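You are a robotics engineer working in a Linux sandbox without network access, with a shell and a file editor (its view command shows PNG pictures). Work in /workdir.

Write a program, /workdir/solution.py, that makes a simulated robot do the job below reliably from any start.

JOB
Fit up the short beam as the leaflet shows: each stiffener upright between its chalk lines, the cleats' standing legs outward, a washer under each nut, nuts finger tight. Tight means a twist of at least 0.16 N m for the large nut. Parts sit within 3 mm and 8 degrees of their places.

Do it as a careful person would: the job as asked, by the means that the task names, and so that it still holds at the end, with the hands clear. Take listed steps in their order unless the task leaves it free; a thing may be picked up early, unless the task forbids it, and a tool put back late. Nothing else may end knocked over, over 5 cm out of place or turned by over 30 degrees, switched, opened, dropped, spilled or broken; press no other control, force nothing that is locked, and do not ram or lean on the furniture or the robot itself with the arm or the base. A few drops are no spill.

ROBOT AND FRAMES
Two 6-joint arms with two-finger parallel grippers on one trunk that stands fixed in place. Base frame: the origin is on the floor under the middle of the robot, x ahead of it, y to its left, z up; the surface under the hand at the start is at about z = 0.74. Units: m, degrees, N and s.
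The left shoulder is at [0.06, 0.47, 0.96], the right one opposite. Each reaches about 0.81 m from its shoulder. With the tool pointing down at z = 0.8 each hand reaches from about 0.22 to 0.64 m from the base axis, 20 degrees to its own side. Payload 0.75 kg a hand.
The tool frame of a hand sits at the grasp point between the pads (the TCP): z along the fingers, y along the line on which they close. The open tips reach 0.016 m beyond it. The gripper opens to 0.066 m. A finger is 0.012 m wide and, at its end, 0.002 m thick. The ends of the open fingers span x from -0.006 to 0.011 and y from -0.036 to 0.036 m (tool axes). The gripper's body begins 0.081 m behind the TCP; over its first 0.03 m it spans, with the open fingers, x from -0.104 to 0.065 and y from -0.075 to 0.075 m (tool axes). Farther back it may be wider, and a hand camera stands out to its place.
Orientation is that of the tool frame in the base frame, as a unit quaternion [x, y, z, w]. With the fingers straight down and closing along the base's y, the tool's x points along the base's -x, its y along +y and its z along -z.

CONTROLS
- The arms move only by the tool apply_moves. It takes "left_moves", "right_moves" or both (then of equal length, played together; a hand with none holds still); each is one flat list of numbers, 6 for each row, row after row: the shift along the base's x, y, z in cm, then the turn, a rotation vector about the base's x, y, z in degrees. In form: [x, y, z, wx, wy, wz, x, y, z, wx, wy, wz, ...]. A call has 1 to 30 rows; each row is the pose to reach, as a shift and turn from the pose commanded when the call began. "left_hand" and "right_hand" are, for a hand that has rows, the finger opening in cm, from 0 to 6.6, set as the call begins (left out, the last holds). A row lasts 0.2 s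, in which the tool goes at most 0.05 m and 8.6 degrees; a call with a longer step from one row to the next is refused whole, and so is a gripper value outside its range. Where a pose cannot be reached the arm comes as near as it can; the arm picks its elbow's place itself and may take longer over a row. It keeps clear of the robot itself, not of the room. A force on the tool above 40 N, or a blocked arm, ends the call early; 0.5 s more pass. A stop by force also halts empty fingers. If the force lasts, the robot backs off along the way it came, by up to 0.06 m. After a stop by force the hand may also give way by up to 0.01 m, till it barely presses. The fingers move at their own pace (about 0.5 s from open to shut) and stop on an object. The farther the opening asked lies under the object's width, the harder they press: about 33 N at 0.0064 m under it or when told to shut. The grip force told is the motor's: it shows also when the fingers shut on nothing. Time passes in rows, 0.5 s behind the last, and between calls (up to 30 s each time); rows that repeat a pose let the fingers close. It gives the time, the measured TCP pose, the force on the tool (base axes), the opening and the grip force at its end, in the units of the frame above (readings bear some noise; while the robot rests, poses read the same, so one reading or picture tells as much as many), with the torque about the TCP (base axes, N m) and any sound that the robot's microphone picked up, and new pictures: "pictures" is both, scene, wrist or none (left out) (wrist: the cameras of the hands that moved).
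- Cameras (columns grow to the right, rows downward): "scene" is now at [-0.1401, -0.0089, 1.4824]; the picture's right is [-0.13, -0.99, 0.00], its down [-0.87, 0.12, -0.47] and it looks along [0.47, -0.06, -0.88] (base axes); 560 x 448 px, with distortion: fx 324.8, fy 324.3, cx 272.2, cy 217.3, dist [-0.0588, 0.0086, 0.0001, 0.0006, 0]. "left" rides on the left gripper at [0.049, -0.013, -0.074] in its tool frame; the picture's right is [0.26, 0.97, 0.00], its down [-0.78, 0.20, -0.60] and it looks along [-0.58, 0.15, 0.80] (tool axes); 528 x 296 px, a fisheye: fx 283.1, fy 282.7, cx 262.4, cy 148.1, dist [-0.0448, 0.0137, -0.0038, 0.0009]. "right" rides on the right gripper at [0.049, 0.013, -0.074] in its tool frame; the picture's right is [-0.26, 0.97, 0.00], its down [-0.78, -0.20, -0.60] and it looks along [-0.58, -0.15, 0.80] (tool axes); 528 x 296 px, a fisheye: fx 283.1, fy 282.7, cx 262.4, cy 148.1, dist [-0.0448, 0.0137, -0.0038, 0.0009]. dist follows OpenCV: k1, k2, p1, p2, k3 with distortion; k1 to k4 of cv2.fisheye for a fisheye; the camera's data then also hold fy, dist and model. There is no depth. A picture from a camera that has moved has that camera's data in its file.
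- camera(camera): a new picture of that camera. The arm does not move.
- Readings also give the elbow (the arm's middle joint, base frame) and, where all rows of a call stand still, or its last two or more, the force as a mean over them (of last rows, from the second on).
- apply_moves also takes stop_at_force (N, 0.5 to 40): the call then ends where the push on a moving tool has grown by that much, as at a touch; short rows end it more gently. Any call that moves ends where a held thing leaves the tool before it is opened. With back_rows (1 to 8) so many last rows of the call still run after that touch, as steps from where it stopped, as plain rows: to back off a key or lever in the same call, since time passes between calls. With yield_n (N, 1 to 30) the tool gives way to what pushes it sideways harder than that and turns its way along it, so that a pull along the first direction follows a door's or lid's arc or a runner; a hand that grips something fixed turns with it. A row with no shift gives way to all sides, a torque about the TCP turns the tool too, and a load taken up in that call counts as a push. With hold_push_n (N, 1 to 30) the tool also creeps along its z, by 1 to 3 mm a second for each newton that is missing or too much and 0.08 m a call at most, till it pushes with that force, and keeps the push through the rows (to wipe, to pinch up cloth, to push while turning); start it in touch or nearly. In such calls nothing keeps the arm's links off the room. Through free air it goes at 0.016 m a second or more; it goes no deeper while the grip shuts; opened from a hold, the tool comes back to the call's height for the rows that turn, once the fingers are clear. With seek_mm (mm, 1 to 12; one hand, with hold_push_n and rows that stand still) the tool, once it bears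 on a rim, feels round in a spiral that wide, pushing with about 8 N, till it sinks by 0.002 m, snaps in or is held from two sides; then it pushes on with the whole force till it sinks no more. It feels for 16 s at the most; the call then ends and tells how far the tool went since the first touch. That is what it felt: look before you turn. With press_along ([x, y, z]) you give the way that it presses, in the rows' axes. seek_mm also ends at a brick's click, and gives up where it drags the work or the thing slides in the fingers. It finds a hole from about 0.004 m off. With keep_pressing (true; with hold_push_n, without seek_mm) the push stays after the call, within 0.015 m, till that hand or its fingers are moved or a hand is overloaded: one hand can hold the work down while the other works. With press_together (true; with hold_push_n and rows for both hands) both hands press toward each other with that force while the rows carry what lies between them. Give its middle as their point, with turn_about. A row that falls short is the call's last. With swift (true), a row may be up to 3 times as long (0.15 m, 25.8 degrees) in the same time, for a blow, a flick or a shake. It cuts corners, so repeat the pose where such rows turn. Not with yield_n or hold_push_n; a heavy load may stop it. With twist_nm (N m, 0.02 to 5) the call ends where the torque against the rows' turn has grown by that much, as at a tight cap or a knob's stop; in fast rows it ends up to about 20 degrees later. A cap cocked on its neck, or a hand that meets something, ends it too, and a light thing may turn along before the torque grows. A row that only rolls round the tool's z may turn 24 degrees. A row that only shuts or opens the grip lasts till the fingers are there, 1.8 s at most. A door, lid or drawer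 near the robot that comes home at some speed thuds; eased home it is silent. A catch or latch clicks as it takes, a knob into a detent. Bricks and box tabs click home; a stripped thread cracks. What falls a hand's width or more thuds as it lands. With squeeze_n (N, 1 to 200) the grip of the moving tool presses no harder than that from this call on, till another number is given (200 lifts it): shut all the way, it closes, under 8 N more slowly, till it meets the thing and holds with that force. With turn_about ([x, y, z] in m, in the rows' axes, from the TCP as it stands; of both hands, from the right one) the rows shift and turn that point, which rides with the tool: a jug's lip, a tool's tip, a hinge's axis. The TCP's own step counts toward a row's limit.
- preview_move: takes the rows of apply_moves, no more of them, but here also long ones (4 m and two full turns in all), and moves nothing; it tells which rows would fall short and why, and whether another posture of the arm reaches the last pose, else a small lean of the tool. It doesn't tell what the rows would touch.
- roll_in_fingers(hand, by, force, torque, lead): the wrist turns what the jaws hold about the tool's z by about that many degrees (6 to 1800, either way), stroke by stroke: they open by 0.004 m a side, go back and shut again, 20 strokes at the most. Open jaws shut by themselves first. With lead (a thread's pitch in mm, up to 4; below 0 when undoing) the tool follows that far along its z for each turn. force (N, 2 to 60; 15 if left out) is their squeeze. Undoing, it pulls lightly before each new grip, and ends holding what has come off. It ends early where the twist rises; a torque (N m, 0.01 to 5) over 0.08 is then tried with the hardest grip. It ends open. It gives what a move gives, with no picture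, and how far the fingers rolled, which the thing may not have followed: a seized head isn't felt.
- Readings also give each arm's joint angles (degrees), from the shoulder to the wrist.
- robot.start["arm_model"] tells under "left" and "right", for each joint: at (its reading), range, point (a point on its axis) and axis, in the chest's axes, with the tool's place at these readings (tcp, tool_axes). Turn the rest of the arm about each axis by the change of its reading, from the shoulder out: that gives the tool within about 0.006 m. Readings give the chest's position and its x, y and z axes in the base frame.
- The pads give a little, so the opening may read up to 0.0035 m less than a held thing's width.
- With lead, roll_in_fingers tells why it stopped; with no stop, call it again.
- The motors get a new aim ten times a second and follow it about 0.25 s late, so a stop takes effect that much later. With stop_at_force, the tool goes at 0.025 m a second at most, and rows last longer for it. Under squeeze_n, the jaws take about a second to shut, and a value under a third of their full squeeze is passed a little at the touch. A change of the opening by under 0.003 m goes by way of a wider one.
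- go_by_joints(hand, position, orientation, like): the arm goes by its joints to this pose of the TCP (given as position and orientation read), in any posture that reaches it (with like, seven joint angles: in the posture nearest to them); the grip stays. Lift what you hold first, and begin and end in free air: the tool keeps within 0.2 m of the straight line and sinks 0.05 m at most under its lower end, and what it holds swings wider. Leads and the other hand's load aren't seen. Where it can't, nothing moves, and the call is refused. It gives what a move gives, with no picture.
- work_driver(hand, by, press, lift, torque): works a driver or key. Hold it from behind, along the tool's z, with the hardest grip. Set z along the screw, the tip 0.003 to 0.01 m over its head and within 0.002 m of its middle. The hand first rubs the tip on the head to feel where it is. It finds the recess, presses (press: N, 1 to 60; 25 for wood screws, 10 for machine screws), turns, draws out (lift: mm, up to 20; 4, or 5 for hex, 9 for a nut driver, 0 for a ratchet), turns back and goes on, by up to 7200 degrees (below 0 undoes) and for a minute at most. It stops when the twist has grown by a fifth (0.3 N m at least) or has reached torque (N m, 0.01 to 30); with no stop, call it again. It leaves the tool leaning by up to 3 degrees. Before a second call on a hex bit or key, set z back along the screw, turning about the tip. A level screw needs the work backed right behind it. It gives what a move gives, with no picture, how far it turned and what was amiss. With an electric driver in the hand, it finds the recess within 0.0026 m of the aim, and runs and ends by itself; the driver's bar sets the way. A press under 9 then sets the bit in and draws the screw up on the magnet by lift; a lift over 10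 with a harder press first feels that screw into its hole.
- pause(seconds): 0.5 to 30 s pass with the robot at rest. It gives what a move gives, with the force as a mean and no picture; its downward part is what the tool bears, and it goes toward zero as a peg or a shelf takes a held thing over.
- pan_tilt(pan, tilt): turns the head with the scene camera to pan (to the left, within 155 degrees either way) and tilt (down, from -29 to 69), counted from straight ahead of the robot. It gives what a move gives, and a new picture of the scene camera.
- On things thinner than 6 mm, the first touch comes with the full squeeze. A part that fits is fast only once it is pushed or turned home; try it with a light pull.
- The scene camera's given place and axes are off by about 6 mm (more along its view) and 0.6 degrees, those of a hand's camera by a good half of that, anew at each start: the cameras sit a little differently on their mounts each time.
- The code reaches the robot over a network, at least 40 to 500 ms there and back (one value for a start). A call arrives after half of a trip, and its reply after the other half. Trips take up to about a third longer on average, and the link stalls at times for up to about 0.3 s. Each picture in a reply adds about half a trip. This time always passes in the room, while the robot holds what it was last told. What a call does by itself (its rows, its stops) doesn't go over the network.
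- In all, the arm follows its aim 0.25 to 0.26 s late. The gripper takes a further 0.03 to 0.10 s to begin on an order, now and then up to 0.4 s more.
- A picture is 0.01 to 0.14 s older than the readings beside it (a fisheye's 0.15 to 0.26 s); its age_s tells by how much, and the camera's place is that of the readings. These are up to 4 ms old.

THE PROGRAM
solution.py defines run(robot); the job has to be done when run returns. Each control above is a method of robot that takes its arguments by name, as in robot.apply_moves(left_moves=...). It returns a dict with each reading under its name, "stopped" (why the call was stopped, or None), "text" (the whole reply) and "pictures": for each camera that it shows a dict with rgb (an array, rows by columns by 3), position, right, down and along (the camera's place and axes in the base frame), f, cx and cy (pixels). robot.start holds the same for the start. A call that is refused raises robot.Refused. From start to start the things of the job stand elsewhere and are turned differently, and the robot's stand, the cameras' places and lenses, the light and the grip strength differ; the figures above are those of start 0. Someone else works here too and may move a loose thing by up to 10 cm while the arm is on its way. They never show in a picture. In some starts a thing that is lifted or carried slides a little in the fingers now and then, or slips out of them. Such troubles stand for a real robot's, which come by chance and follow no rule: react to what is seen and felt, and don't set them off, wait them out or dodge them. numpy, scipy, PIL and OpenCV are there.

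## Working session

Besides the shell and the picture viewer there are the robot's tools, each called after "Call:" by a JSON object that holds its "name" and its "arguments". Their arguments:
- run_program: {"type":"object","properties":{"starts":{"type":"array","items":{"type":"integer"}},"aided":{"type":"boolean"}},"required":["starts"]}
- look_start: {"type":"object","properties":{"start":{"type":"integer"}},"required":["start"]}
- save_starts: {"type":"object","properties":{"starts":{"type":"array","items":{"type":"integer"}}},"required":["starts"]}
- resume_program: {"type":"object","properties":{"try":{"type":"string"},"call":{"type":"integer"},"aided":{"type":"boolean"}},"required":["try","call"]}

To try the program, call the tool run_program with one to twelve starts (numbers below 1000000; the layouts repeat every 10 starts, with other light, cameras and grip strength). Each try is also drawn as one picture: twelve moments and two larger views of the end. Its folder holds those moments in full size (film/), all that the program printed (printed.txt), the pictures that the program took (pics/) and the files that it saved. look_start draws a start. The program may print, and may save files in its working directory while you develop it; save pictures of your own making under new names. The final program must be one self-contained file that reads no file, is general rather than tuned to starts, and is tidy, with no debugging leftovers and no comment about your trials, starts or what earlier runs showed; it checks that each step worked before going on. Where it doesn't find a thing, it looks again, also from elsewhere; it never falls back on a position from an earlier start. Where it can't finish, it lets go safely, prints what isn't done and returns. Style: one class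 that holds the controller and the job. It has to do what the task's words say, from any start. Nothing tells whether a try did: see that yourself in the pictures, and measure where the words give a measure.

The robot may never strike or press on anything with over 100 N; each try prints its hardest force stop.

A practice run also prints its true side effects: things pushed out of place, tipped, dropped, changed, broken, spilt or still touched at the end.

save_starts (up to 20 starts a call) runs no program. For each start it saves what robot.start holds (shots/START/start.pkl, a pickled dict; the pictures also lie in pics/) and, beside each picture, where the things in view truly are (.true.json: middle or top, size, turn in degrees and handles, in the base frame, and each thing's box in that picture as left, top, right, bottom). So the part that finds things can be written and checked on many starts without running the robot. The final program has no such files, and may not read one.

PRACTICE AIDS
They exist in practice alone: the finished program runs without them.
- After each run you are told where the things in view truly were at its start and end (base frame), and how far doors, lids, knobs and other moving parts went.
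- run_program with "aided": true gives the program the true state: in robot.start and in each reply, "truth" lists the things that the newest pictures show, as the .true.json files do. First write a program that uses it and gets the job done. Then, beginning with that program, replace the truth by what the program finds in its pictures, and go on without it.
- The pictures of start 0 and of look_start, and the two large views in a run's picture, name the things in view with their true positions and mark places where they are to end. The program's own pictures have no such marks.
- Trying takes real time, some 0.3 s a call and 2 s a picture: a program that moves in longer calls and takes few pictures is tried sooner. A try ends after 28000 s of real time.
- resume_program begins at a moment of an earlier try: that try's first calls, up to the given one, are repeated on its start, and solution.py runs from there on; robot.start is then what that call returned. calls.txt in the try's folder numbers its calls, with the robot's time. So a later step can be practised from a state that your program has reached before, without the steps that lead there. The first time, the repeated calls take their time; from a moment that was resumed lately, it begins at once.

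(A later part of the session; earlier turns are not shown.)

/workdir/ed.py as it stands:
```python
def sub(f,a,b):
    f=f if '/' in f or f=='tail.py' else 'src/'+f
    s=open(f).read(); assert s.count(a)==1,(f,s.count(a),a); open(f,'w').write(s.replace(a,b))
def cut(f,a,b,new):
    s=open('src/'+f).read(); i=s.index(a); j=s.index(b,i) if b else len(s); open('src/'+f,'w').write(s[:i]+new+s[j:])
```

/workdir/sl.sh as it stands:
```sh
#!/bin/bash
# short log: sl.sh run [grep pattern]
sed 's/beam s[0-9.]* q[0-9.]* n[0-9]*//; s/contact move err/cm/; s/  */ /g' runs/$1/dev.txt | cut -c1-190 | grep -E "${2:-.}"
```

```bash
cd /workdir && cat src/c_vision.py
```

```text
# ---------------------------------------------------------------- pictures and edge fitting

def picture(data):
    u, _, v = np.linalg.svd(np.array([data["right"], data["down"], data["along"]], float).T)
    rgb = np.asarray(data["rgb"], np.float32)
    return SimpleNamespace(told=frame(data["position"], u @ v), pose=frame(data["position"], u @ v),
                           focal=np.array([data["f"], data.get("fy", data["f"])]),
                           centre=np.array([data["cx"], data["cy"]]), lens=np.array(data["dist"], float),
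                           fisheye=data["model"] == "fisheye", rgb=cv2.GaussianBlur(rgb, (0, 0), 0.6),
                           free=np.ones(rgb.shape[:2], np.uint8))


def copied(pic):
    return SimpleNamespace(**{**vars(pic), "free": pic.free.copy()})


def project(pic, points):
    """Pixels of points that are given in the camera's frame."""
    x, y, z = np.moveaxis(np.atleast_2d(points), -1, 0)
    k = pic.lens
    if pic.fisheye:
        radius = np.hypot(x, y) + 1e-12
        angle = np.arctan2(radius, z)
        square = np.minimum(angle ** 2, 2.5)
        scale = angle * (1 + square * (k[0] + square * (k[1] + square * (k[2] + square * k[3])))) / radius
        return np.stack([x * scale, y * scale], -1) * pic.focal + pic.centre
    x, y = x / np.maximum(z, 1e-3), y / np.maximum(z, 1e-3)
    square = np.minimum(x * x + y * y, 3)
    scale = 1 + square * (k[0] + square * (k[1] + square * k[4]))
    return np.stack([x * scale + 2 * k[2] * x * y + k[3] * (square + 2 * x * x),
                     y * scale + 2 * k[3] * x * y + k[2] * (square + 2 * y * y)], -1) * pic.focal + pic.centre


def pixels_of(pic, points):
    return project(pic, carry(inverse(pic.pose), points))


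def points_at(pic, pixels, height):
    """Where the rays through these pixels meet a level plane."""
    matrix = np.array([[pic.focal[0], 0, pic.centre[0]], [0, pic.focal[1], pic.centre[1]], [0, 0, 1]])
    undistort = cv2.fisheye.undistortPoints if pic.fisheye else cv2.undistortPoints
    flat = undistort(np.atleast_2d(pixels).astype(float)[:, None], matrix, pic.lens)[:, 0]
    rays = np.c_[flat, np.ones(len(flat))] @ pic.pose[:3, :3].T
    return pic.pose[:3, 3] + rays * ((height - pic.pose[2, 3]) / np.minimum(rays[:, 2], -1e-3))[:, None]


def sample(image, pixels):
    pixels = pixels.astype(np.float32)
    return cv2.remap(image, pixels[..., 0], pixels[..., 1], cv2.INTER_LINEAR, borderMode=cv2.BORDER_REPLICATE)


def in_view(pic, pixels, border=2):
    size = np.array(pic.free.shape[::-1])
    inside = ((pixels > border) & (pixels < size - 1 - border)).all(-1)
    index = np.where(inside[..., None], pixels + 0.5, 0).astype(int)
    return inside & (pic.free[index[..., 1], index[..., 0]] > 0)


def cover(pic, points, margin=2):
    """Marks the outline of a convex body, given in the camera's frame, as not to be looked at."""
    points = points[points[:, 2] > 0.002]
    if len(points) > 2:
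        outline = cv2.convexHull(np.rint(project(pic, points)).astype(np.int32))
        cv2.fillConvexPoly(pic.free, outline, 0)
        cv2.polylines(pic.free, [outline], True, 0, 2 * margin + 1)


def cover_solids(pic, solids, margin=2):
    for body in solids:
        cover(pic, carry(inverse(pic.pose), wire(body, 0.02)), margin)


def hidden(solids, eye, points, shrink):
    result = np.zeros(len(points), bool)
    for planes in (body.planes for body in solids):
        slope = (points - eye) @ planes[:, :3].T
        cross = -(planes[:, :3] @ eye + planes[:, 3] + shrink) / np.where(np.abs(slope) < 1e-12, 1e-12, slope)
        result |= np.where(slope < 0, cross, 0).max(1) < np.minimum(np.where(slope >= 0, cross, 1).min(1), 1)
    return result


def facing_edges(thing, eye):
    """The edge samples that the thing itself does not hide from an eye in its frame."""
    tables = [thing.edges]
    for foot, top, radius in thing.posts:
        axis = (top - foot) / np.linalg.norm(top - foot)
        out = eye - foot - axis * ((eye - foot) @ axis)
        share = radius / np.linalg.norm(out)
        if share < 0.7:
            for side in (-1, 1):
                offset = share * (out * share + side * np.cross(axis, out) * np.sqrt(1 - share ** 2))
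                tables.append(line(foot + offset, top + offset))
    edges = np.vstack(tables)
    return edges[~hidden(thing.solids, eye, edges[:, :3], 0.0003)]


def seen_edges(pic, thing, pose, blockers):
    edges = facing_edges(thing, (inverse(pose) @ pic.pose)[:3, 3])
    points = carry(pose, edges[:, :3])
    ahead = (points - pic.pose[:3, 3]) @ pic.pose[:3, 2] > 0.01
    return edges[ahead & in_view(pic, pixels_of(pic, points)) & ~hidden(blockers, pic.pose[:3, 3], points, 0.0002)]


def linearise(pic, pose, edges):
    """Pixels, normals and weights of edge samples, and how a twist of the thing moves them across."""
    view = inverse(pic.pose) @ pose
    points = carry(view, edges[:, :3])
    pixels = project(pic, points)
    slope = np.stack([(project(pic, points + 1e-5 * view[:3, i]) - pixels) / 1e-5 for i in range(3)], 2)
    along = np.einsum("nij,nj->ni", slope, edges[:, 3:6])
    length = np.linalg.norm(along, axis=1) + 1e-9
    normals = np.c_[-along[:, 1], along[:, 0]] / length[:, None]
    across = np.einsum("ni,nij->nj", normals, slope)
    return pixels, normals, edges[:, 7] * np.minimum(length / 5, 1), np.c_[across, np.cross(edges[:, :3], across)]


def edge_peaks(pic, pixels, normals, bright, reach):
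    """For each pixel step across each sample: the exact offset of an edge there, and how sure it is."""
    track = pixels[:, None] + np.arange(-reach - 3, reach + 4.0)[None, :, None] * normals[:, None]
    aside = 1.2 * np.c_[normals[:, 1], -normals[:, 0]][:, None]
    colour = sum(sample(pic.rgb, track + k * aside) for k in (-1, 0, 1)) / 3
    step = np.sqrt((((colour[:, 3:-1] - colour[:, 1:-3]) / 2) ** 2).mean(2))
    light = colour[..., 1:].mean(2)
    ridge = np.maximum(2 * light[:, 2:-2] - light[:, :-4] - light[:, 4:], 0) / 4
    strength = np.where(bright[:, None] > 0, ridge, step)
    before, here, after = strength[:, :-2], strength[:, 1:-1], strength[:, 2:]
    known = in_view(pic, track[:, 3:-3], 0)
    peak = (here > before) & (here >= after) & (here > 1.5) & known
    offset = np.arange(-reach, reach + 1) + peak * 0.5 * (before - after) / np.minimum(before - 2 * here + after, -1e-6)
    return offset, peak * np.minimum(here / 10, 1) ** 0.7, known


def refine(pic, thing, guess, spread, blockers=(), start=None, reaches=(6, 3, 3)):
    """Fits a thing's pose to the picture. The columns of spread are its likely twists from the guess."""
    state = np.zeros(spread.shape[1]) if start is None else start
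    for reach in reaches:
        pose = guess @ twist(spread @ state)
        edges = seen_edges(pic, thing, pose, blockers)
        if len(edges) < 6:
            return None
        pixels, normals, weight, slope = linearise(pic, pose, edges)
        offset, sure, _ = edge_peaks(pic, pixels, normals, edges[:, 6], reach)
        effect, step, each = slope @ spread, np.zeros_like(state), np.arange(len(edges))
        for scale in np.geomspace(max(reach / 2, 1), max(reach / 6, 0.6), 5):
            match = sure / (1 + ((offset - (effect @ step)[:, None]) / scale) ** 2) ** 2
            best = each, match.argmax(1)
            trust = weight * match[best] / max(scale, 0.7) ** 2
            step = np.linalg.solve((effect.T * trust) @ effect + np.eye(len(state)),
                                   effect.T @ (trust * offset[best]) - state)
        state = state + step
    miss = offset[best] - effect @ step
    score = weight @ (sure[best] * np.exp(-0.5 * (miss / 0.8) ** 2))
    return SimpleNamespace(pose=guess @ twist(spread @ state), state=state, info=(slope.T * trust) @ slope,
                           size=weight.sum(), value=score - 0.5 * state @ state, quality=score / weight.sum(),
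                           share=weight @ ((np.abs(miss) < 1.2) & (sure[best] > 0)) / weight.sum())


def search(pic, thing, guess, spread, blockers=(), tries=4):
    """Like refine, but first samples the whole spread for the best starting poses."""
    edges = seen_edges(pic, thing, guess, blockers)
    if len(edges) < 6:
        return None
    pixels, normals, weight, slope = linearise(pic, guess, edges)
    effect = slope @ spread
    _, gains, ways = np.linalg.svd(effect * np.sqrt(weight / weight.sum())[:, None], full_matrices=False)
    reach = int(np.clip(3 * np.linalg.norm(effect, axis=1).max(), 4, 70))
    _, sure, known = edge_peaks(pic, pixels, normals, edges[:, 6], reach)
    reward = np.where(known, 3.2 * cv2.GaussianBlur(sure.astype(np.float32), (9, 1), 1.3), 0.15)

    def ranked(states):
        index = np.clip(np.rint(states @ effect.T + reach), 0, 2 * reach).astype(int)
        return states[np.argsort(0.5 * (states ** 2).sum(1) - reward[np.arange(len(edges)), index] @ weight)]

    random = np.random.default_rng(0)
    states = np.r_[np.zeros((1, len(gains))), random.normal(size=(3000, len(gains))) * 1.2 * (gains > 1)] @ ways
    for jitter in (2, 1, 0.5):
        kept = ranked(states)[:60]
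        noise = random.normal(size=(25 * len(kept), len(gains))) * np.minimum(jitter / (gains + 1e-9), 0.5)
        states = np.r_[kept, np.repeat(kept, 25, 0) + noise @ ways]
    states, fits = ranked(states), []
    while len(states) and len(fits) < tries:
        fits.append(refine(pic, thing, guess, spread, blockers, states[0], (5, 3, 3)))
        states = states[((states - states[0]) @ effect.T) ** 2 @ weight > 6 * weight.sum()]
    return max(filter(None, fits), key=lambda fit: fit.value, default=None)


def spread_of(shift, turn):
    """A spread from standard deviations of shift (m) and turn (degrees), each one number or three."""
    return np.diag(np.r_[np.broadcast_to(shift, 3), np.broadcast_to(turn, 3) * DEG])


def edge_field(pic):
    """The edges' directions as doubled angles, so that blurring keeps them; nothing where the picture is covered."""
    gx, gy = (cv2.Sobel(pic.rgb, cv2.CV_32F, *way, scale=1 / 8) for way in ((1, 0), (0, 1)))
    xx, yy, xy = (gx * gx).mean(2), (gy * gy).mean(2), (gx * gy).mean(2)
    return np.dstack([xx - yy, 2 * xy]) * (pic.free / (xx + yy + 9))[..., None]


def doubled(normals, weight):
    """What the edge field at these samples is multiplied with for their mean match."""
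    return (np.c_[normals[:, 0] ** 2 - normals[:, 1] ** 2, 2 * normals.prod(1)] * weight[:, None]).ravel() / weight.sum()


def hunt(pic, field, thing, centre, yaws, half):
    """Tries a thing all over a level square round a pose, at each further yaw. Gives (match, pose), best first."""
    distance = np.linalg.norm(centre[:3, 3] - pic.pose[:3, 3])
    step = max(np.ptp(thing.edges[:, :2]) / 50, 1.3 * distance / pic.focal[0], half / 14)
    blur = 0.55 * step * pic.focal[0] / distance
    field = cv2.GaussianBlur(field, (0, 0), blur) * np.hypot(blur, 1)
    shifts = np.array(list(product(np.arange(-(half // step), half // step + 1) * step, repeat=2)), np.float32)
    results = []
    for yaw in yaws:
        pose = frame(centre[:3, 3], rot_z(yaw) @ centre[:3, :3])
        edges = facing_edges(thing, (inverse(pose) @ pic.pose)[:3, 3])
        edges = edges[::len(edges) // 90 + 1]
        pixels, normals, weight, _ = linearise(pic, pose, edges)
        points = carry(pose, edges[:, :3])
        slope = np.array([(pixels_of(pic, points + 0.001 * way) - pixels).ravel() / 0.001 for way in np.eye(3)[:2]])
        track = (shifts @ slope.astype(np.float32)).reshape(len(shifts), -1, 2) + pixels.astype(np.float32)
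        seen = cv2.remap(field, track, None, cv2.INTER_LINEAR).reshape(len(shifts), -1)
        match = seen @ doubled(normals, weight)
        results.append((match.max(), shifted(pose, np.r_[shifts[match.argmax()], 0])))
    return sorted(results, key=lambda result: -result[0])


def yaws_of(kind, within=180):
    """The turns to try for a thing, close enough that one of them fits its outline."""
    span = min(PERIOD[kind], 2 * within)
    count = int(np.ceil(span / (10 if kind in ("cleat", "washer", "nut") else 5)))
    return (np.arange(count) - count // 2) * span / count * DEG


def polish(pic, thing, pose, blockers=(), height=0.0006):
    """Refines a resting thing's pose from what hunt found."""
    spread = np.kron(np.eye(2), pose[:3, :3].T) @ spread_of((0.002, 0.002, height), (0.2, 0.2, 3))
    return search(pic, thing, pose, spread, blockers, tries=2)


def tones(pic, beam):
    """The picture's colours as multiples of the bench's colour."""
    pixels = np.argwhere(pic.free[::4, ::4])[:, ::-1] * 4
    points = points_at(pic, pixels, beam[2, 3] - BEARER)
    near = (np.linalg.norm(points - beam[:3, 3], axis=1) < 0.5) & (np.abs(points[:, 0] - beam[0, 3]) < 0.22)
    colours = pic.rgb[pixels[near, 1], pixels[near, 0]] if near.sum() > 50 else pic.rgb.reshape(-1, 3)
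    return pic.rgb / np.maximum(np.median(colours, 0), 1)


def find_bench(pic, beam):
    """The room over the bench as a solid: it spans the large plain patches of the bench's colour."""
    tone = tones(pic, beam)
    plain = (np.abs(tone - 1).max(2) < 0.35) & (np.ptp(tone, axis=2) < 0.15) & (pic.free > 0)
    plain &= np.linalg.norm(edge_field(pic), axis=2) < 0.45
    _, labels, stats, centres = cv2.connectedComponentsWithStats(cv2.erode(plain.astype(np.uint8), np.ones((3, 3))), 4)
    height = beam[2, 3] - BEARER
    areas = stats[:, 4] * (np.abs(points_at(pic, centres, height) - beam[:3, 3]) < (0.3, 0.5, 1)).all(1)
    large = np.isin(labels, 1 + np.flatnonzero(areas[1:] > 0.3 * areas[1:].max()))
    points = points_at(pic, np.argwhere(cv2.dilate(large.astype(np.uint8), np.ones((5, 5))))[:, ::-1], height)
    return hull(np.r_[points, points + 0.2 * UP])


def keep_to(pic, area):
    """Marks all but the floor of a solid as not to be looked at."""
    points = points_at(pic, np.argwhere(pic.free >= 0)[:, ::-1], area.low[2]) + 0.01 * UP
    pic.free &= (depth_in(area, points) > 0).reshape(pic.free.shape)


def find_fixture(pic, kind, beam, cell=0.003):
    """The fit of the pale strip on the bench that is most like the rack, or like a full holder; or None."""
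    floor = beam[2, 3] - BEARER
    grid = np.dstack(np.broadcast_arrays(np.arange(0.15, 0.9, cell)[:, None], np.arange(-0.7, 0.7, cell), floor))
    pixels = pixels_of(pic, grid + 0.004 * UP)
    light = sample(tones(pic, beam).mean(2), pixels)
    ratio = light / np.maximum(cv2.morphologyEx(light, cv2.MORPH_OPEN, np.ones((21, 21))), 0.9)
    pale = np.clip((ratio - 1.15) / 0.3, 0, 1) * in_view(pic, pixels)
    size, offsets, found = SHAPES[kind].edges[:, :2].max(0), cell * (np.indices((87, 87)).T - 43)[..., ::-1], []
    for yaw in np.arange(-90, 90, 3) * DEG:
        beyond = (np.abs(offsets @ rot_z(yaw)[:2, :2]) - size).max(2)
        inside, round_it = beyond < 0, (beyond > 0.003) & (beyond < 0.012)
        match = cv2.filter2D(pale, -1, inside / inside.sum() - round_it / round_it.sum())
        found.append((match.max(), level(grid.reshape(-1, 3)[match.argmax()], yaw)))
    match, pose = max(found, key=lambda result: result[0])
    fit = search(pic, SHAPES[kind], pose, spread_of((0.003, 0.004, 0.0005), (0.1, 0.1, 1.5)))
    return fit if fit and fit.share > 0.55 and (match > 0.55 if kind == "rack" else 0.13 < match < 0.62) else None


def scan(pic, kind, beam, area):
    """Fits of a part that stands on the bench within an area (a solid), best first. A nut must be dark."""
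    thing, dark = SHAPES[kind], tones(pic, beam).mean(2) < (0.62 if kind == "nut" else np.inf)
    field = edge_field(pic) * cv2.dilate(dark.astype(np.uint8) * pic.free, np.ones((9, 9)))[..., None]
    size, tall = np.ptp(thing.edges[:, :2]), thing.edges[:, 2].max()
    pixels = np.argwhere(np.linalg.norm(field, axis=2) > 0.5)[:, ::-1]
    points = points_at(pic, pixels, beam[2, 3] - BEARER + tall / 2) if len(pixels) else np.zeros((0, 3))
    points = points[depth_in(area, points) > 0]
    half, found = np.clip(size / 3, 0.012, 0.035), []
    cells, counts = np.unique(np.rint(points[:, :2] / (1.5 * half)), axis=0, return_counts=True)
    for cell, count in sorted(zip(cells.tolist(), counts), key=lambda item: -item[1])[:80]:
        centre = np.r_[np.array(cell) * 1.5 * half, beam[2, 3] - BEARER]
        if count > 0.4 * half * pic.focal[0] / np.linalg.norm(centre - pic.pose[:3, 3]):
            found += hunt(pic, field, thing, level(centre), yaws_of(kind), half)[:3]
    starts = []
    for _, pose in sorted(found, key=lambda result: -result[0]):
        if len(starts) < 24 and sum(apart(pose, other) < size / 3 for other in starts) < 3:
            starts.append(pose)
    fits = (polish(pic, thing, pose) for pose in starts)
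    return sorted(filter(None, fits), key=lambda fit: -fit.value)


def darkness(pic, beam, pose):
    """The brightness of a nut's top against the bench's."""
    top = pixels_of(pic, carry(pose, ring((0, 0, NUT_TALL), 0.01)[:, :3]))
    return np.median(sample(tones(pic, beam).mean(2), top[None]))


def contrast(pic, pose):
    """The brightness of a nut against what lies round it."""
    corners = pixels_of(pic, carry(pose, SHAPES["nut"].solids[0].corners))
    middle, light, masks = corners.mean(0), pic.rgb.mean(2), []
    for scale in (0.9, 1.2, 1.7):
        outline = cv2.convexHull(np.rint(middle + scale * (corners - middle)).astype(np.int32))
        masks.append(cv2.fillConvexPoly(np.zeros_like(pic.free), outline, 1) * pic.free > 0)
    inner, outer = light[masks[0]], light[masks[2] & ~masks[1]]
    return np.median(inner) / max(np.percentile(outer, 70), 1) if min(len(inner), len(outer)) > 4 else np.inf


def cells_of(points):
    """The cells of a ground map under these points."""
    return np.clip(np.rint((points[..., :2] + (0, 0.8)) / 0.002), 0, (499, 799)).astype(np.int32)


def ground_map(solids, floor):
    """The heights on which a falling part comes to rest, all over the workplace."""
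    heights = np.full((500, 800), floor, np.float32)
    for body in sorted(solids, key=lambda body: body.high[2]):
        cv2.fillConvexPoly(heights, cv2.convexHull(cells_of(body.corners)[:, ::-1].copy()), float(body.high[2]))
    return heights


def lifts_to_ground(ground, kind, pose, shifts):
    """For each level shift of a part, how far it must rise to rest on the ground. Its rim may overlap a little."""
    points = carry(pose, filling(kind))
    points[:, :2] += 0.12 * (points.mean(0) - points)[:, :2]
    cells = (cells_of(points) @ (800, 1))[None] + (np.rint(shifts / 0.002).astype(int) @ (800, 1))[:, None]
    return (ground.take(cells, mode="clip") - points[:, 2].astype(np.float32)).max(1)


def grounded(ground, kind, pose):
    return shifted(pose, lifts_to_ground(ground, kind, pose, np.zeros((1, 2)))[0] * UP)


def mask_edges(pic, thing, pose, blockers):
    """Marks the edges of a known thing as not to be looked at."""
    edges = seen_edges(pic, thing, pose, blockers)
    ends = [np.rint(pixels_of(pic, carry(pose, edges[:, :3] + k * edges[:, 3:6]))) for k in (-0.5, 0.5)]
    cv2.polylines(pic.free, np.stack(ends, 1).astype(np.int32), False, 0, 3 if pic.fisheye else 2)


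def is_propped(ground, kind, pose):
    """Whether a part can rest askew like this: on more than an even floor, with its weight between its supports."""
    points = carry(grounded(ground, kind, pose), filling(kind))
    nearby = cv2.dilate(ground, np.ones((5, 5)))[tuple(cells_of(points).T)]
    touching = points[:, 2] < nearby + 0.004
    supports = cv2.convexHull(points[touching, :2].astype(np.float32))
    return np.ptp(nearby[touching]) > 0.002 and cv2.pointPolygonTest(supports, points[:, :2].mean(0), True) > -0.003


def attitudes(kind, leaning):
    """The ways in which a fallen part may be turned, lying evenly or else leaning."""
    leans = [(a, b) for a, b in product((0, 17, -17, 34, -34), repeat=2) if 0 < abs(a) + abs(b) < 40]
    for index, rest in enumerate(RESTS[kind]):
        span = 180 if kind == "nut" and index else PERIOD[kind]
        for (a, b), yaw in product(leans if leaning else [(0, 0)], np.arange(0, span, 15 - 5 * (kind == "stiffener"))):
            yield rot_z(yaw * DEG) @ rot_x(a * DEG) @ rot_y(b * DEG) @ rest


def hunt_fallen(pic, field, kind, ground, centre, half, leaning):
    """Like hunt, for a part that has fallen on the ground about a point, in any attitude."""
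    thing, middle, distance = SHAPES[kind], filling(kind).mean(0), np.linalg.norm(centre - pic.pose[:3, 3])
    step = max(1.3 * distance / pic.focal[0], half / 11)
    blur = 0.55 * step * pic.focal[0] / distance
    field = cv2.GaussianBlur(field, (0, 0), blur) * np.hypot(blur, 1)
    shifts, results = np.array(list(product(np.arange(-(half // step), half // step + 1) * step, repeat=2))), []
    for axes in attitudes(kind, leaning):
        pose = frame(centre - axes @ middle, axes)
        moves = np.c_[shifts, lifts_to_ground(ground, kind, pose, shifts)]
        moves = moves[moves[:, 2] > moves[:, 2].min() + 0.001] if leaning else moves
        if len(moves):
            edges = facing_edges(thing, (inverse(pose) @ pic.pose)[:3, 3])
            edges = edges[::len(edges) // 60 + 1]
            _, normals, weight, _ = linearise(pic, pose, edges)
            track = pixels_of(pic, carry(pose, edges[:, :3]) + moves[:, None]).astype(np.float32)
            seen = cv2.remap(field, track, None, cv2.INTER_LINEAR).reshape(len(moves), -1)
            match = seen @ doubled(normals, weight)
            results.append((match.max(), shifted(pose, moves[match.argmax()])))
    return results


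def polish_fallen(pic, kind, pose, ground, blockers):
    """Refines a fallen part's pose: lying evenly in one of its rests, or askew if that can be and fits far better."""
    thing, middle = SHAPES[kind], frame(filling(kind).mean(0))
    askew, fits = search(pic, thing, pose, spread_of(0.0035, 7), blockers, tries=3), []
    for start in (pose, askew.pose) if askew else ():
        up = start[:3, :3] @ RESTS[kind][rest_of(kind, start)][2]
        if up[2] > 0.85:
            evened = moved(start @ middle, np.r_[0, 0, 0, np.cross(up, UP) / np.sinc(np.arccos(min(up[2], 1)) / np.pi)])
            flips = [np.eye(3), rot_x(np.pi)][:1 + (kind == "stiffener" and rest_of(kind, start) > 0)]
            fits += [polish(pic, thing, grounded(ground, kind, evened @ frame(axes=flip) @ inverse(middle)), blockers)
                     for flip in flips]
    even = max(filter(None, fits), key=lambda fit: fit.value, default=None)
    if askew and (not even or askew.value > even.value + 0.08 * askew.size):
        height = (askew.pose - grounded(ground, kind, askew.pose))[2, 3]
        if abs(height) < 0.012 and is_propped(ground, kind, askew.pose):
            return askew
    return even


def rummage(pic, kind, ground, area, blockers, leaning):
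    """Fits of a fallen part within an area (a solid), wherever the picture has unexplained edges; best first."""
    field, size = edge_field(pic), np.ptp(SHAPES[kind].edges[:, :2])
    pixels, floor = np.argwhere(np.linalg.norm(field, axis=2) > 0.5)[:, ::-1], ground.min()
    half, places, found = np.clip(size / 2.3, 0.014, 0.05), [], []
    for height in (floor, floor + BEARER + WEB_TOP) if len(pixels) else ():
        points = points_at(pic, pixels, height + size / 8)
        points = points[(depth_in(area, points) > 0) & (np.abs(ground[tuple(cells_of(points).T)] - height) < 0.04)]
        for cell, count in zip(*np.unique(np.rint(points[:, :2] / (1.4 * half)), axis=0, return_counts=True)):
            centre = np.r_[cell * 1.4 * half, height + size / 8]
            places.append((count * np.linalg.norm(centre - pic.pose[:3, 3]) / (half * pic.focal[0]), centre))
    for density, centre in sorted(places, key=lambda place: -place[0])[:int(0.02 / half ** 2)]:
        if density > 0.6:
            found += hunt_fallen(pic, field, kind, ground, centre, half, leaning)
    starts = []
    for _, pose in sorted(found, key=lambda result: -result[0]):
        if len(starts) < 20 and sum(apart(pose, other) < size / 4 for other in starts) < size / 0.014:
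            starts.append(pose)
    fits = (polish_fallen(pic, kind, pose, ground, blockers) for pose in starts)
    return sorted(filter(None, fits), key=lambda fit: -fit.value)


def find_leaflet(pic, beam):
    thing = SHAPES["leaflet"]
    found = hunt(pic, edge_field(pic), thing, shifted(beam, (0.23, 0, -BEARER)), yaws_of("leaflet", 30), 0.18)
    fits = [search(pic, thing, pose, spread_of((0.012, 0.012, 0.0005), (0.05, 0.05, 3))) for _, pose in found[:3]]
    return max((fit for fit in fits if fit and fit.share > 0.8), key=lambda fit: fit.value, default=None)


def find_beam(pic):
    """The beam's fit in a scene picture: it is the largest red patch within the arms' reach."""
    red, green, blue = np.moveaxis(pic.rgb, 2, 0)
    mask = ((red > 1.4 * green) & (green > 0.85 * blue) & (red > 50)).astype(np.uint8)
    mask = cv2.morphologyEx(cv2.morphologyEx(mask, cv2.MORPH_CLOSE, np.ones((3, 3))), cv2.MORPH_OPEN, np.ones((7, 7)))
    _, _, stats, centres = cv2.connectedComponentsWithStats(mask)
    patches = [(area, point) for area, point in zip(stats[1:, 4], points_at(pic, centres, BENCH_Z + 0.06)[1:])
               if 0.25 < point[0] < 0.85 and abs(point[1]) < 0.5]
    if not patches:
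        return None
    x, y, _ = max(patches, key=lambda patch: patch[0])[1]
    found = hunt(pic, edge_field(pic), SHAPES["beam"], level((x, y, BENCH_Z + BEARER)), yaws_of("beam"), 0.04)
    fits = [search(pic, SHAPES["beam"], pose, spread_of((0.008, 0.008, 0.001), (0.1, 0.1, 2))) for _, pose in found[:2]]
    return max((fit for fit in fits if fit and fit.share > 0.6), key=lambda fit: fit.value, default=None)
```

```bash
cd /workdir && python3 - <<'E'
from ed import *
sub('c_vision.py','''    touching = points[:, 2] < nearby + 0.004
    supports = cv2.convexHull(points[touching, :2].astype(np.float32))
    return np.ptp(nearby[touching]) > 0.002 and cv2.pointPolygonTest(supports, points[:, :2].mean(0), True) > -0.003
''','''    touching = points[:, 2] < nearby + 0.004
    if not touching.any() or np.ptp(nearby[touching]) < 0.002:
        return False
    supports = cv2.convexHull(points[touching, :2].astype(np.float32))
    return cv2.pointPolygonTest(supports, points[:, :2].mean(0), True) > -0.003
''')
E
./sl.sh 026_start604 | cut -c1-150 | sed -n 4,60p; cat src/b_shapes.py | sed -n 95,352p
```

```text
17/60s PLAN stiffener [-144.8 345.3 -9. ] y-88 -> 0 seat left c1.9 t30 h-88>0 0s
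18/66s see True s0.99 q0.76 n117 [-143.9 343.6 -9.8] y-90 moved [ 0.9 -1.7 -0.8] true [0.4, 0.345] z0.743 y-90 t0
19/68s see True s0.99 q0.83 n142 [-143.6 342.7 -9.8] y-90 moved [ 0.3 -0.9 0. ] true [0.4, 0.345] z0.743 y-90 t0
22/72s grasp w 0.0075 27.1 off [ 0.2 0.1 -0. ]
23/74s DROP stiffener 7 20 soft [-97.9 305. 111.4] y-80
 !24 stopped in row 10 (left hand): the held thing left the tool; the commanded pose is now the measured one
PRINT Trouble: injected drop
30/85s notice stiffener [('stiffener', '[-35.3 210.1 -8.7] y157 L90')]
31/93s see False nofit [-35.3 210.1 -8.7] y157 L90 moved [0. 0. 0.] true [0.516, 0.228] z0.74 y-23 t90
32/96s see False nofit [-35.3 210.1 -8.7] y157 L90 moved [0. 0. 0.] true [0.516, 0.228] z0.74 y-23 t90
32/96s CONFIRM stiffener [-35.3 210.1 -8.7] y157 L90 -> True [-35.5 210. -9. ] y157 L90 true [0.516, 0.228] z0.74 y-23 t90 9s
32/96s STANDUP stiffener 1 [-35.5 210. -9. ] y157 L90 true [0.516, 0.228] z0.74 y-23 t90
32/96s SHOVE stiffener [-35.5 210. -9. ] y157 L90 (array([ 0., 60., 0.]), 'left', np.float64(11.999999999999998))
33/108s see False nofit [-35.5 210. -9. ] y157 L90 moved [0. 0. 0.] true [0.516, 0.228] z0.74 y-23 t90
38/116s cm [ 0.8 -0.5 5.4] F [-6.5, 4.0, 10.4] None
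39/119s cm [ 0. 0.7 -0.3] F [4.5, -2.5, -1.9] None
40/120s cm [-0.1 0.8 -1. ] F [-0.6, 0.0, -2.1] None
41/124s see False nofit [-35.5 252. -9.1] y157 L90 moved [0. 0. 0.] true [0.517, 0.228] z0.74 y-23 t90
42/128s see False nofit [-35.5 252. -9.1] y157 L90 moved [0. 0. 0.] true [0.517, 0.228] z0.74 y-23 t90
42/128s CONFIRM stiffener [-35.5 252. -9.1] y157 L90 -> True [-35. 210.5 -9.1] y157 L90 true [0.517, 0.228] z0.74 y-23 t90 10s
42/128s STANDUP stiffener 1 [-35. 210.5 -9.1] y157 L90 true [0.517, 0.228] z0.74 y-23 t90
42/128s SHOVE stiffener [-35. 210.5 -9.1] y157 L90 (array([ 0., 30., 0.]), 'left', np.float64(11.999999999999998))
43/142s see False nofit [-35. 210.5 -9.1] y157 L90 moved [0. 0. 0.] true [0.517, 0.228] z0.74 y-23 t90
46/148s cm [ 3. -1.7 8.3] F [-6.1, 4.5, 12.8] None
47/150s cm [ 2.1 -6.2 7.8] F [2.4, -3.9, 2.1] None
48/152s cm [ 0.1 1.5 -0.2] F [-0.7, 0.1, -1.8] None
49/155s see False nofit [-35. 231.5 -9.1] y157 L90 moved [0. 0. 0.] true [0.517, 0.233] z0.74 y-23 t90
50/159s see False nofit [-35. 231.5 -9.1] y157 L90 moved [0. 0. 0.] true [0.517, 0.233] z0.74 y-23 t90
50/159s CONFIRM stiffener [-35. 231.5 -9.1] y157 L90 -> True [-34.7 215.4 -9. ] y157 L90 true [0.517, 0.233] z0.74 y-23 t90 12s
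50/159s STANDUP stiffener 1 [-34.7 215.4 -9. ] y157 L90 true [0.517, 0.233] z0.74 y-23 t90
50/159s SHOVE stiffener [-34.7 215.4 -9. ] y157 L90 (array([-15., 26., 0.]), 'left', np.float64(7.016709298534876e-15))
51/174s see False nofit [-34.7 215.4 -9. ] y157 L90 moved [0. 0. 0.] true [0.517, 0.233] z0.74 y-23 t90
56/182s cm [ 1.7 -0.6 6.2] F [-4.4, 2.1, 13.4] None
57/184s cm [ 2. -4.4 6.5] F [5.1, -4.1, 0.1] None
58/186s cm [0.4 1.1 0.7] F [0.5, 0.4, -2.4] None
59/188s see False nofit [-45.2 233.6 -9.1] y157 L90 moved [0. 0. 0.] true [0.516, 0.236] z0.74 y-23 t90
60/192s see False nofit [-45.2 233.6 -9.1] y157 L90 moved [0. 0. 0.] true [0.516, 0.236] z0.74 y-23 t90
60/192s CONFIRM stiffener [-45.2 233.6 -9.1] y157 L90 -> True [-35.2 218.1 -9. ] y157 L90 true [0.516, 0.236] z0.74 y-23 t90 11s
60/192s STANDUP stiffener 1 [-35.2 218.1 -9. ] y157 L90 true [0.516, 0.236] z0.74 y-23 t90
60/192s SHOVE stiffener [-35.2 218.1 -9. ] y157 L90 (array([-15., 26., 0.]), 'left', np.float64(7.016709298534876e-15))
61/206s see False nofit [-35.2 218.1 -9. ] y157 L90 moved [0. 0. 0.] true [0.516, 0.236] z0.74 y-23 t90
66/214s cm [0.3 0.2 5.2] F [-5.9, 2.1, 12.7] None
67/216s cm [ 2.9 -3.9 5.6] F [5.0, -3.8, 0.9] None
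68/217s cm [0.2 0.8 0.4] F [-0.2, -0.2, -3.6] None
69/220s see False nofit [-45.7 236.3 -9. ] y157 L90 moved [0. 0. 0.] true [0.515, 0.24] z0.74 y-23 t90
70/224s see False nofit [-45.7 236.3 -9. ] y157 L90 moved [0. 0. 0.] true [0.515, 0.24] z0.74 y-23 t90
70/224s CONFIRM stiffener [-45.7 236.3 -9. ] y157 L90 -> True [-36. 222.5 -11.6] y157 L86 true [0.515, 0.24] z0.74 y-23 t90 11s
70/224s STANDUP stiffener 1 [-36. 222.5 -11.6] y157 L86 true [0.515, 0.24] z0.74 y-23 t90
70/224s SHOVE stiffener [-36. 222.5 -11.6] y157 L86 (array([ 0., 30., 0.]), 'left', np.float64(7.016709298534876e-15))
71/239s see True nofit [-36. 222.4 -8.8] y157 L90 moved [-0.1 -0.1 2.8] true [0.515, 0.24] z0.74 y-23 t90
74/244s cm [-0.4 -0.2 4. ] F [-3.4, 2.1, 7.9] None
75/246s cm [ 1. -1.1 0.8] F [5.7, -3.0, -2.3] None
76/247s cm [1.5 0.3 0.9] F [0.3, -0.6, -3.8] None
77/250s see False nofit [-36. 243.4 -8.8] y157 L90 moved [0. 0. 0.] true [0.516, 0.242] z0.74 y-23 t90
78/254s see False nofit [-36. 243.4 -8.8] y157 L90 moved [0. 0. 0.] true [0.516, 0.242] z0.74 y-23 t90
78/254s CONFIRM stiffener [-36. 243.4 -8.8] y157 L90 -> True [-35.7 223.9 -11.2] y157 L88 true [0.516, 0.242] z0.74 y-23 t90 11s
78/254s STANDUP stiffener 1 [-35.7 223.9 -11.2] y157 L88 true [0.516, 0.242] z0.74 y-23 t90

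def beam_shape():
    end, outer, inner, fillet = HALF_LENGTH, HALF_OUTER, HALF_INNER, 0.0053
    edges, posts = [], []
    solids = [box((-inner, -end, FLANGE_TOP - WEB_TOP), (inner, end, WEB_TOP))]
    for a in (-1, 1):
        solids += [box((a * inner, -end, 0), (a * outer, end, FLANGE_TOP)),
                   box((-0.1, a * 0.08, -BEARER), (0.1, a * 0.12, 0))]
        for x, z, weight in ((outer, FLANGE_TOP, 1), (inner, FLANGE_TOP, 1), (outer, 0, 0.5),
                             (inner, WEB_TOP + fillet, 0.5)):
            edges.append(line((a * x, -end, z), (a * x, end, z), 0.004, weight=weight))
        edges.append(line((-0.066, a * end, WEB_TOP), (0.066, a * end, WEB_TOP)))
        for b in (-1, 1):
            chalk, x, y = a * CHALK_Y + b * 0.0075, a * STUD_X, b * STUD_Y
            edges += [line((a * outer, b * end, 0), (a * outer, b * end, FLANGE_TOP)),
                      line((a * inner, b * end, WEB_TOP + fillet), (a * inner, b * end, FLANGE_TOP)),
                      line((-0.06, chalk, WEB_TOP), (0.06, chalk, WEB_TOP), bright=True),
                      line((a * inner, chalk, FLANGE_TOP), (a * outer, chalk, FLANGE_TOP), bright=True),
                      path([(a * 0.083, b * 0.08, 0), (a * 0.1, b * 0.08, 0), (a * 0.1, b * 0.12, 0),
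                            (a * 0.083, b * 0.12, 0)], weight=0.4),
                      ring((x, y, STUD_TOP), 0.00592, weight=2)]
            solids.append(drum(x, y, 0.008, WEB_TOP, STUD_TOP - 0.001))
            posts.append((np.array([x, y, WEB_TOP]), np.array([x, y, STUD_TOP - 0.002]), 0.008))
    return shape(edges, solids, posts)


# The frame of any other thing lies in the middle of its underside.
PLATE_HALF, PLATE_THICK, PLATE_TALL = 0.072, 0.008, 0.038
CLEAT_BACK, CLEAT_HALF, CLEAT_TALL, CLEAT_THICK, CLEAT_HOLE_X = 0.0375, 0.055, 0.05, 0.006, -0.0125
WASHER_RADIUS, WASHER_THICK = 0.015, 0.004
NUT_FLATS, NUT_TALL, PITCH = 0.024, 0.013, 0.002
SLOT_Z, PEG_Z, PEGS_X = 0.003, 0.016, (np.arange(4) - 1.5) * 0.054


def plate_shape(snipe=0.008):
    a, b, top = PLATE_HALF, PLATE_THICK / 2, PLATE_TALL
    profile = [(-a, top), (-a, snipe), (snipe - a, 0), (a - snipe, 0), (a, snipe), (a, top)]
    edges = [path([(x, y, z) for x, z in profile], closed=True) for y in (-b, b)]
    edges += [line((x, -b, top), (x, b, top), 0.0015, weight=2) for x in (-a, a)]
    return shape(edges, [hull([(x, y, z) for x, z in profile for y in (-b, b)])], step=0.005)


def cleat_shape(bore=0.0089, hole_z=0.0314):
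    """The standing leg is at the +x end."""
    back, half, tall, thick = CLEAT_BACK, CLEAT_HALF, CLEAT_TALL, CLEAT_THICK
    profile = [(-back, 0), (-back, thick), (back - thick, thick), (back - thick, tall), (back, tall), (back, 0)]
    edges = [path([(x, y, z) for x, z in profile], closed=True) for y in (-half, half)]
    edges += [line((x, -half, z), (x, half, z), weight=0.6 if z == 0 else 1) for x, z in profile]
    for y in (-STUD_X, STUD_X):
        edges.append(ring((CLEAT_HOLE_X, y, thick), bore, weight=2))
        edges += [ring((x, y, hole_z), bore, axes=(1, 2), weight=0.6) for x in (back - thick, back)]
    legs = [box((-back, -half, 0), (back, half, thick)), box((back - thick, -half, 0), (back, half, tall))]
    return shape(edges, legs, step=0.005)


def washer_shape(bore=0.0086):
    top = WASHER_THICK
    return shape([ring((0, 0, top), WASHER_RADIUS, 40), ring((0, 0, top), bore, 28),
                  ring((0, 0, 0), WASHER_RADIUS, 40, weight=0.7)], [drum(0, 0, WASHER_RADIUS, 0, top)], step=0.02)


def nut_shape(bore=0.008):
    """A flat faces along x."""
    corners = [(NUT_FLATS / np.sqrt(3) * np.cos(a), NUT_FLATS / np.sqrt(3) * np.sin(a))
               for a in (np.arange(6) + 0.5) * np.pi / 3]
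    edges = [path([(x, y, z) for x, y in corners], closed=True, step=0.002) for z in (0, NUT_TALL)]
    edges += [line((x, y, 0), (x, y, NUT_TALL), 0.002) for x, y in corners]
    edges += [ring((0, 0, z), bore, weight=0.6) for z in (0, NUT_TALL)]
    return shape(edges, [hull([(x, y, z) for x, y in corners for z in (0, NUT_TALL)])], step=0.007)


def lugs(start, end, half):
    return [path([(a * start, -half, 0.0013), (a * end, -half, 0.0013), (a * end, half, 0.0013),
                  (a * start, half, 0.0013)]) for a in (-1, 1)]


def holder_shape(long=0.0807, half=0.0152, top=0.012):
    edges = [path(rectangle(long, half, top), closed=True), *lugs(long, 0.0947, half)]
    edges += [line((-long, y, 0), (long, y, 0), weight=0.5) for y in (-half, half)]
    return shape(edges, [box((-long, -half, 0), (long, half, top)), box((-0.095, -half, 0), (0.095, half, 0.002))])


def rack_shape(long=0.1, half=0.0165, top=0.004):
    edges = [path(rectangle(long, half, top), closed=True), *lugs(long, 0.1145, half)]
    edges += [ring((x, 0, PEG_Z + WASHER_THICK), 0.008, 12) for x in PEGS_X]
    posts = [drum(x, 0, 0.0115, top, PEG_Z) for x in PEGS_X]
    return shape(edges, [box((-0.115, -half, 0), (0.115, half, top))] + posts)


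def leaflet_shape(half=0.2125, foot=-0.0893, head=0.06, top=0.266):
    """The sheet leans back toward +x."""
    sheet = [(foot, -half, 0), (head, -half, top), (head, half, top), (foot, half, 0)]
    return shape([path(sheet, closed=True, step=0.006)], [hull(sheet + [(0.1, -0.1, 0), (0.1, 0.1, 0)])])


SHAPES = {"beam": beam_shape(), "holder": holder_shape(), "rack": rack_shape(), "leaflet": leaflet_shape(),
          "stiffener": plate_shape(), "cleat": cleat_shape(), "washer": washer_shape(), "nut": nut_shape()}
SHAPES["full holder"] = joined(SHAPES["holder"], SHAPES["stiffener"], level((0, 0, SLOT_Z)))
PERIOD = {"beam": 180, "full holder": 180, "rack": 180, "leaflet": 360, "stiffener": 180, "cleat": 360, "washer": 10,
          "nut": 60}
CHANNEL = shape(solids=[box((-0.085, -0.21, WEB_TOP), (0.085, 0.21, 0.3))])
PLATFORM = box((-0.3, -0.7, 0.7), (0.184, 0.7, 0.862))
BENCH_TOP = box((0, -1, 0.6), (1, 1, BENCH_Z - 0.005))

# How a part can come to rest: upright first. A cleat may also lie on its back, or stand like a tent.
RESTS = {"stiffener": [rot_x(angle * DEG) for angle in (0, 90, -90)], "washer": [np.eye(3)],
         "cleat": [rot_y(angle * DEG) for angle in (0, 90, 212.5)], "nut": [rot_y(angle * DEG) for angle in (0, 90)]}


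def rest_of(kind, pose):
    """The number of the rest to which a pose is nearest."""
    return int(np.argmax([rest[2] @ pose[2, :3] for rest in RESTS[kind]]))


@lru_cache
def filling(kind):
    """Points all through a part."""
    points = []
    for body in SHAPES[kind].solids:
        spans = (np.linspace(low, high, max(2, int((high - low) / 0.007) + 1)) for low, high in zip(body.low, body.high))
        grid = np.array(list(product(*spans)))
        points += [body.corners, grid[depth_in(body, grid) > -0.0001]]
    return np.vstack(points)


def middle_of(kind, pose):
    return carry(pose, filling(kind).mean(0))


def part_kind(width, opening, mass, tips, lead, seats=(), release=0.0, entry=0.0, probe=0.0, hover=0.05):
    """The fingertips reach down to tips, and lead ahead of the middle when tilted. Seats are in the beam's frame.
    Coming down, the part first meets the beam at entry over its seat, and is surely in after a further probe."""
    return SimpleNamespace(**locals())


STUDS = [(a * STUD_X, b * STUD_Y) for b in (1, -1) for a in (1, -1)]
WASHER_Z, NUT_Z = WEB_TOP + CLEAT_THICK, WEB_TOP + CLEAT_THICK + WASHER_THICK
STEPS = "stiffener", "cleat", "washer", "nut"
KINDS = {
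    "stiffener": part_kind(width=PLATE_THICK, opening=0.026, mass=0.34, tips=0.014, lead=0.01, release=0.02,
                           seats=[level((0, a * CHALK_Y, WEB_TOP)) for a in (1, -1)],
                           entry=FLANGE_TOP - WEB_TOP, probe=0.013, hover=0.05),
    "cleat": part_kind(width=CLEAT_THICK, opening=0.026, mass=0.6, tips=0.02, lead=0.012, release=0.02,
                       seats=[level((0, a * (STUD_Y - CLEAT_HOLE_X), WEB_TOP), a * np.pi / 2) for a in (1, -1)],
                       entry=STUD_TOP - WEB_TOP, probe=0.01, hover=0.048),
    "washer": part_kind(width=2 * WASHER_RADIUS, opening=0.04, mass=0.0, tips=-0.004, lead=0.008, release=0.034,
                        seats=[level((x, y, WASHER_Z)) for x, y in STUDS],
                        entry=STUD_TOP - WASHER_Z, probe=0.009, hover=0.035),
    "nut": part_kind(width=NUT_FLATS, opening=0.036, mass=0.0, tips=0.0035, lead=0.007, release=0.032,
                     seats=[level((x, y, NUT_Z)) for x, y in STUDS], entry=STUD_TOP - NUT_Z, probe=0.003, hover=0.032)}


def grip_pose(kind, tilt, tips, along=0.0, turn=0):
    """The tool's pose in the frame of a part that it holds."""
    lean, heading = np.sin(tilt * DEG), (turn + 90 * (kind in ("cleat", "nut"))) * DEG
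    height = tips + max(0.011 * lean, -0.006 * lean)
    middle = np.array([CLEAT_BACK - CLEAT_THICK / 2 if kind == "cleat" else 0, 0, height])
    middle += along * rot_z(heading - wrap(turn * DEG, np.pi) * (kind == "cleat"))[:, 0]
    tool = pointing(middle, heading, tilt * DEG)
    return shifted(tool, rot_z(heading)[:, 0] * KINDS[kind].lead * lean - TIP * tool[:3, 2])


def grips_for(kind, on_floor=False, dragging=False):
    """The grips worth trying on a kind of part. One that only drags it may be off centre and askew."""
    facts, tilts = KINDS[kind], (0, 10, -10, 20, -20, 25, 30, 33, 36, 40, 43, 46, 50)
    offsets, turns = {"stiffener": ((0, -0.01, -0.02), (0,)), "cleat": ((0, -0.008), (0, 180))}.get(kind, ((0,), (0,)))
    shallow = kind == "washer" and on_floor
    if shallow:
        offsets = (0.003,)
    elif dragging:
        tilts = (0, -15, 15, 25, 35, 45)
        offsets, turns = {"stiffener": ((0, -0.03, 0.03), (0,)), "nut": ((0, -0.003, -0.005), (0,)),
                          "cleat": ((0, -0.025, 0.025, -0.042, 0.042), (0, 180, 25, -25, 155, 205))}[kind]
    grips = []
    for hand, tilt, along, turn in product(SIDE, tilts, offsets, turns):
        tips = 0.0005 if shallow else facts.tips + 0.006 * (kind == "stiffener" and tilt > 42)
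        off_centre = (along / 0.0055) ** 2 if kind == "nut" else abs(along) * (15 if dragging else 60)
        cost = (tilt / 40) ** 2 * (1 + 2 * shallow) + off_centre + (turn % 180 > 0)
        grips.append(SimpleNamespace(hand=hand, cost=cost, pose=grip_pose(kind, tilt, tips, along, turn),
                                     width=facts.width, opening=facts.opening + 0.012 * (turn % 180 > 0)))
    return grips


def rescue_grips(kind, rest):
    """Grips on a part that has fallen over, and the attitudes from which it then tips to a better rest.
    A stiffener is taken by its long edges, a cleat on its back by its toe, and one like a tent by its holes."""
    if kind == "stiffener":
        tips, axes, width, opening = (-0.012, 0.001 - PLATE_THICK / 2, PLATE_TALL / 2), rot_x(-np.pi / 2), 0.038, 0.052
        tilts, leans = (0, 12, -12, 25, 35), ()
    elif kind == "nut":
        tips, axes, width, opening = (0.008, 0, NUT_TALL / 2), rot_y(-np.pi / 2), NUT_FLATS, 0.038
        tilts, leans = (0, 20, -20), (35, 145, 45, 135)
    elif rest == 1:
        tips, axes, width, opening = (-0.006, 0, CLEAT_THICK / 2), rot_y(-np.pi / 2) @ rot_z(np.pi / 2), 0.006, 0.03
        tilts, leans = (0, 20, -20, 35, 45), (35, 44, 52)
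    else:
        tips, axes, width, opening = (CLEAT_HOLE_X, 0, 0.007), rot_y(np.pi), 0.038, 0.051
        tilts, leans = (0, 10, -10), (124, 131, 138)
    grips = []
    for hand, tilt, turn in product(SIDE, tilts, (0, np.pi)):
        pose = frame(tips, axes) @ pointing(0.005 * abs(np.sin(tilt * DEG)) * UP, turn, tilt * DEG)
        grips.append(SimpleNamespace(hand=hand, cost=(tilt / 30) ** 2, width=width, opening=opening,
                                     pose=pose @ frame((-0.0045, 0, -TIP))))
    return grips, [rot_y(lean * DEG) for lean in leans]


def on_nut(way, point, turn):
    """The tool's pose on a nut at a point. Beyond the way's plain turns it rolls about its own z instead."""
    grip, plain = way.grip.pose, np.clip(turn, *way.turns)
    middle = frame(carry(inverse(grip), NUT_TALL / 2 * UP))
    return level(point, plain) @ grip @ middle @ level((0, 0, 0), (turn - plain) / grip[2, 2]) @ inverse(middle)


def screwed(pose, turn):
    """A nut's pose after a clockwise turn on its stud."""
    return level(pose[:3, 3] - PITCH * turn / (2 * np.pi) * UP, yaw_of(pose) - turn)


# The hand in the tool frame; a finger's y counts outward from the jaw's face.
TIP = 0.016


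def on_finger(points, side, opening):
    return np.array([(x, side * (opening / 2 + y), z) for x, y, z in points])


@lru_cache(maxsize=64)
def finger_shape(opening):
    """The fingers as the hand's camera sees them."""
    far_edge = [(-0.0009, 0.0001, 0.014), (-0.0103, 0.0027, -0.012), (-0.0204, 0.0055, -0.04)]
    back_edge = [(0.01, 0.003, 0.014), (0.0125, 0.0087, 0.001), (0.0151, 0.0144, -0.012), (0.0184, 0.021, -0.028)]
    tip_edge = [(0.0104, 0, 0.0162), (-0.0001, -0.0001, 0.016)]
    window_edge = [(0.0037, 0.00185, -0.0026), (0.0115, 0.0061, -0.0435)]
    blade = tip_edge + far_edge + back_edge + [(0.0104, 0.002, TIP), (0, 0.002, TIP), (-0.0103, 0.0144, -0.012),
                                               (0.021, 0.0257, -0.04), (0.0204, 0.0055, -0.038),
                                               (-0.0204, 0.0257, -0.04)]
    heel = [(x, y, z) for x, z in ((0.021, -0.039), (0.031, -0.048), (0.033, -0.056), (0.028, -0.068),
                                   (-0.029, -0.068), (-0.0204, -0.039)) for y in (0.0055, 0.031)]
    edges, bodies = [], []
    for side in (-1, 1):
        edges += [path(on_finger(tip_edge, side, opening), step=0.0013, weight=2)]
        edges += [path(on_finger(points, side, opening), step=0.002) for points in (far_edge, back_edge, window_edge)]
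        bodies += [wire(hull(on_finger(points, side, opening)), 0.005) for points in (blade, heel)]
    return shape(edges), bodies


@lru_cache(maxsize=64)
def hand_shape(hand, opening):
    """The room that the hand takes: fingers, rail, camera, housing and wrist."""
    outline = ((-0.006, TIP, 0, 0.002), (0.011, TIP, 0, 0.002), (-0.022, -0.04, 0.004, 0.026),
               (0.032, -0.049, 0.005, 0.028), (-0.025, -0.08, 0.005, 0.03), (0.028, -0.08, 0.005, 0.03))
    finger = [(x, y, z) for x, z, *sides in outline for y in sides]
    camera = [(x, MOUNT[hand][1, 3] * 1.15 + y, z) for y in (-0.01, 0.01)
              for x, z in ((0.02, -0.085), (0.053, -0.071), (0.066, -0.082), (0.06, -0.097), (0.02, -0.105))]
    solids = [hull(on_finger(finger, side, opening)) for side in (-1, 1)]
    solids += [hull(camera), box((-0.024, -0.075, -0.11), (0.024, 0.075, -0.078)),
               box((-0.104, -0.035, -0.135), (-0.02, 0.035, -0.095)), box((-0.035, -0.035, -0.23), (0.035, 0.035, -0.1))]
    return shape(solids=solids, step=0.007)
```

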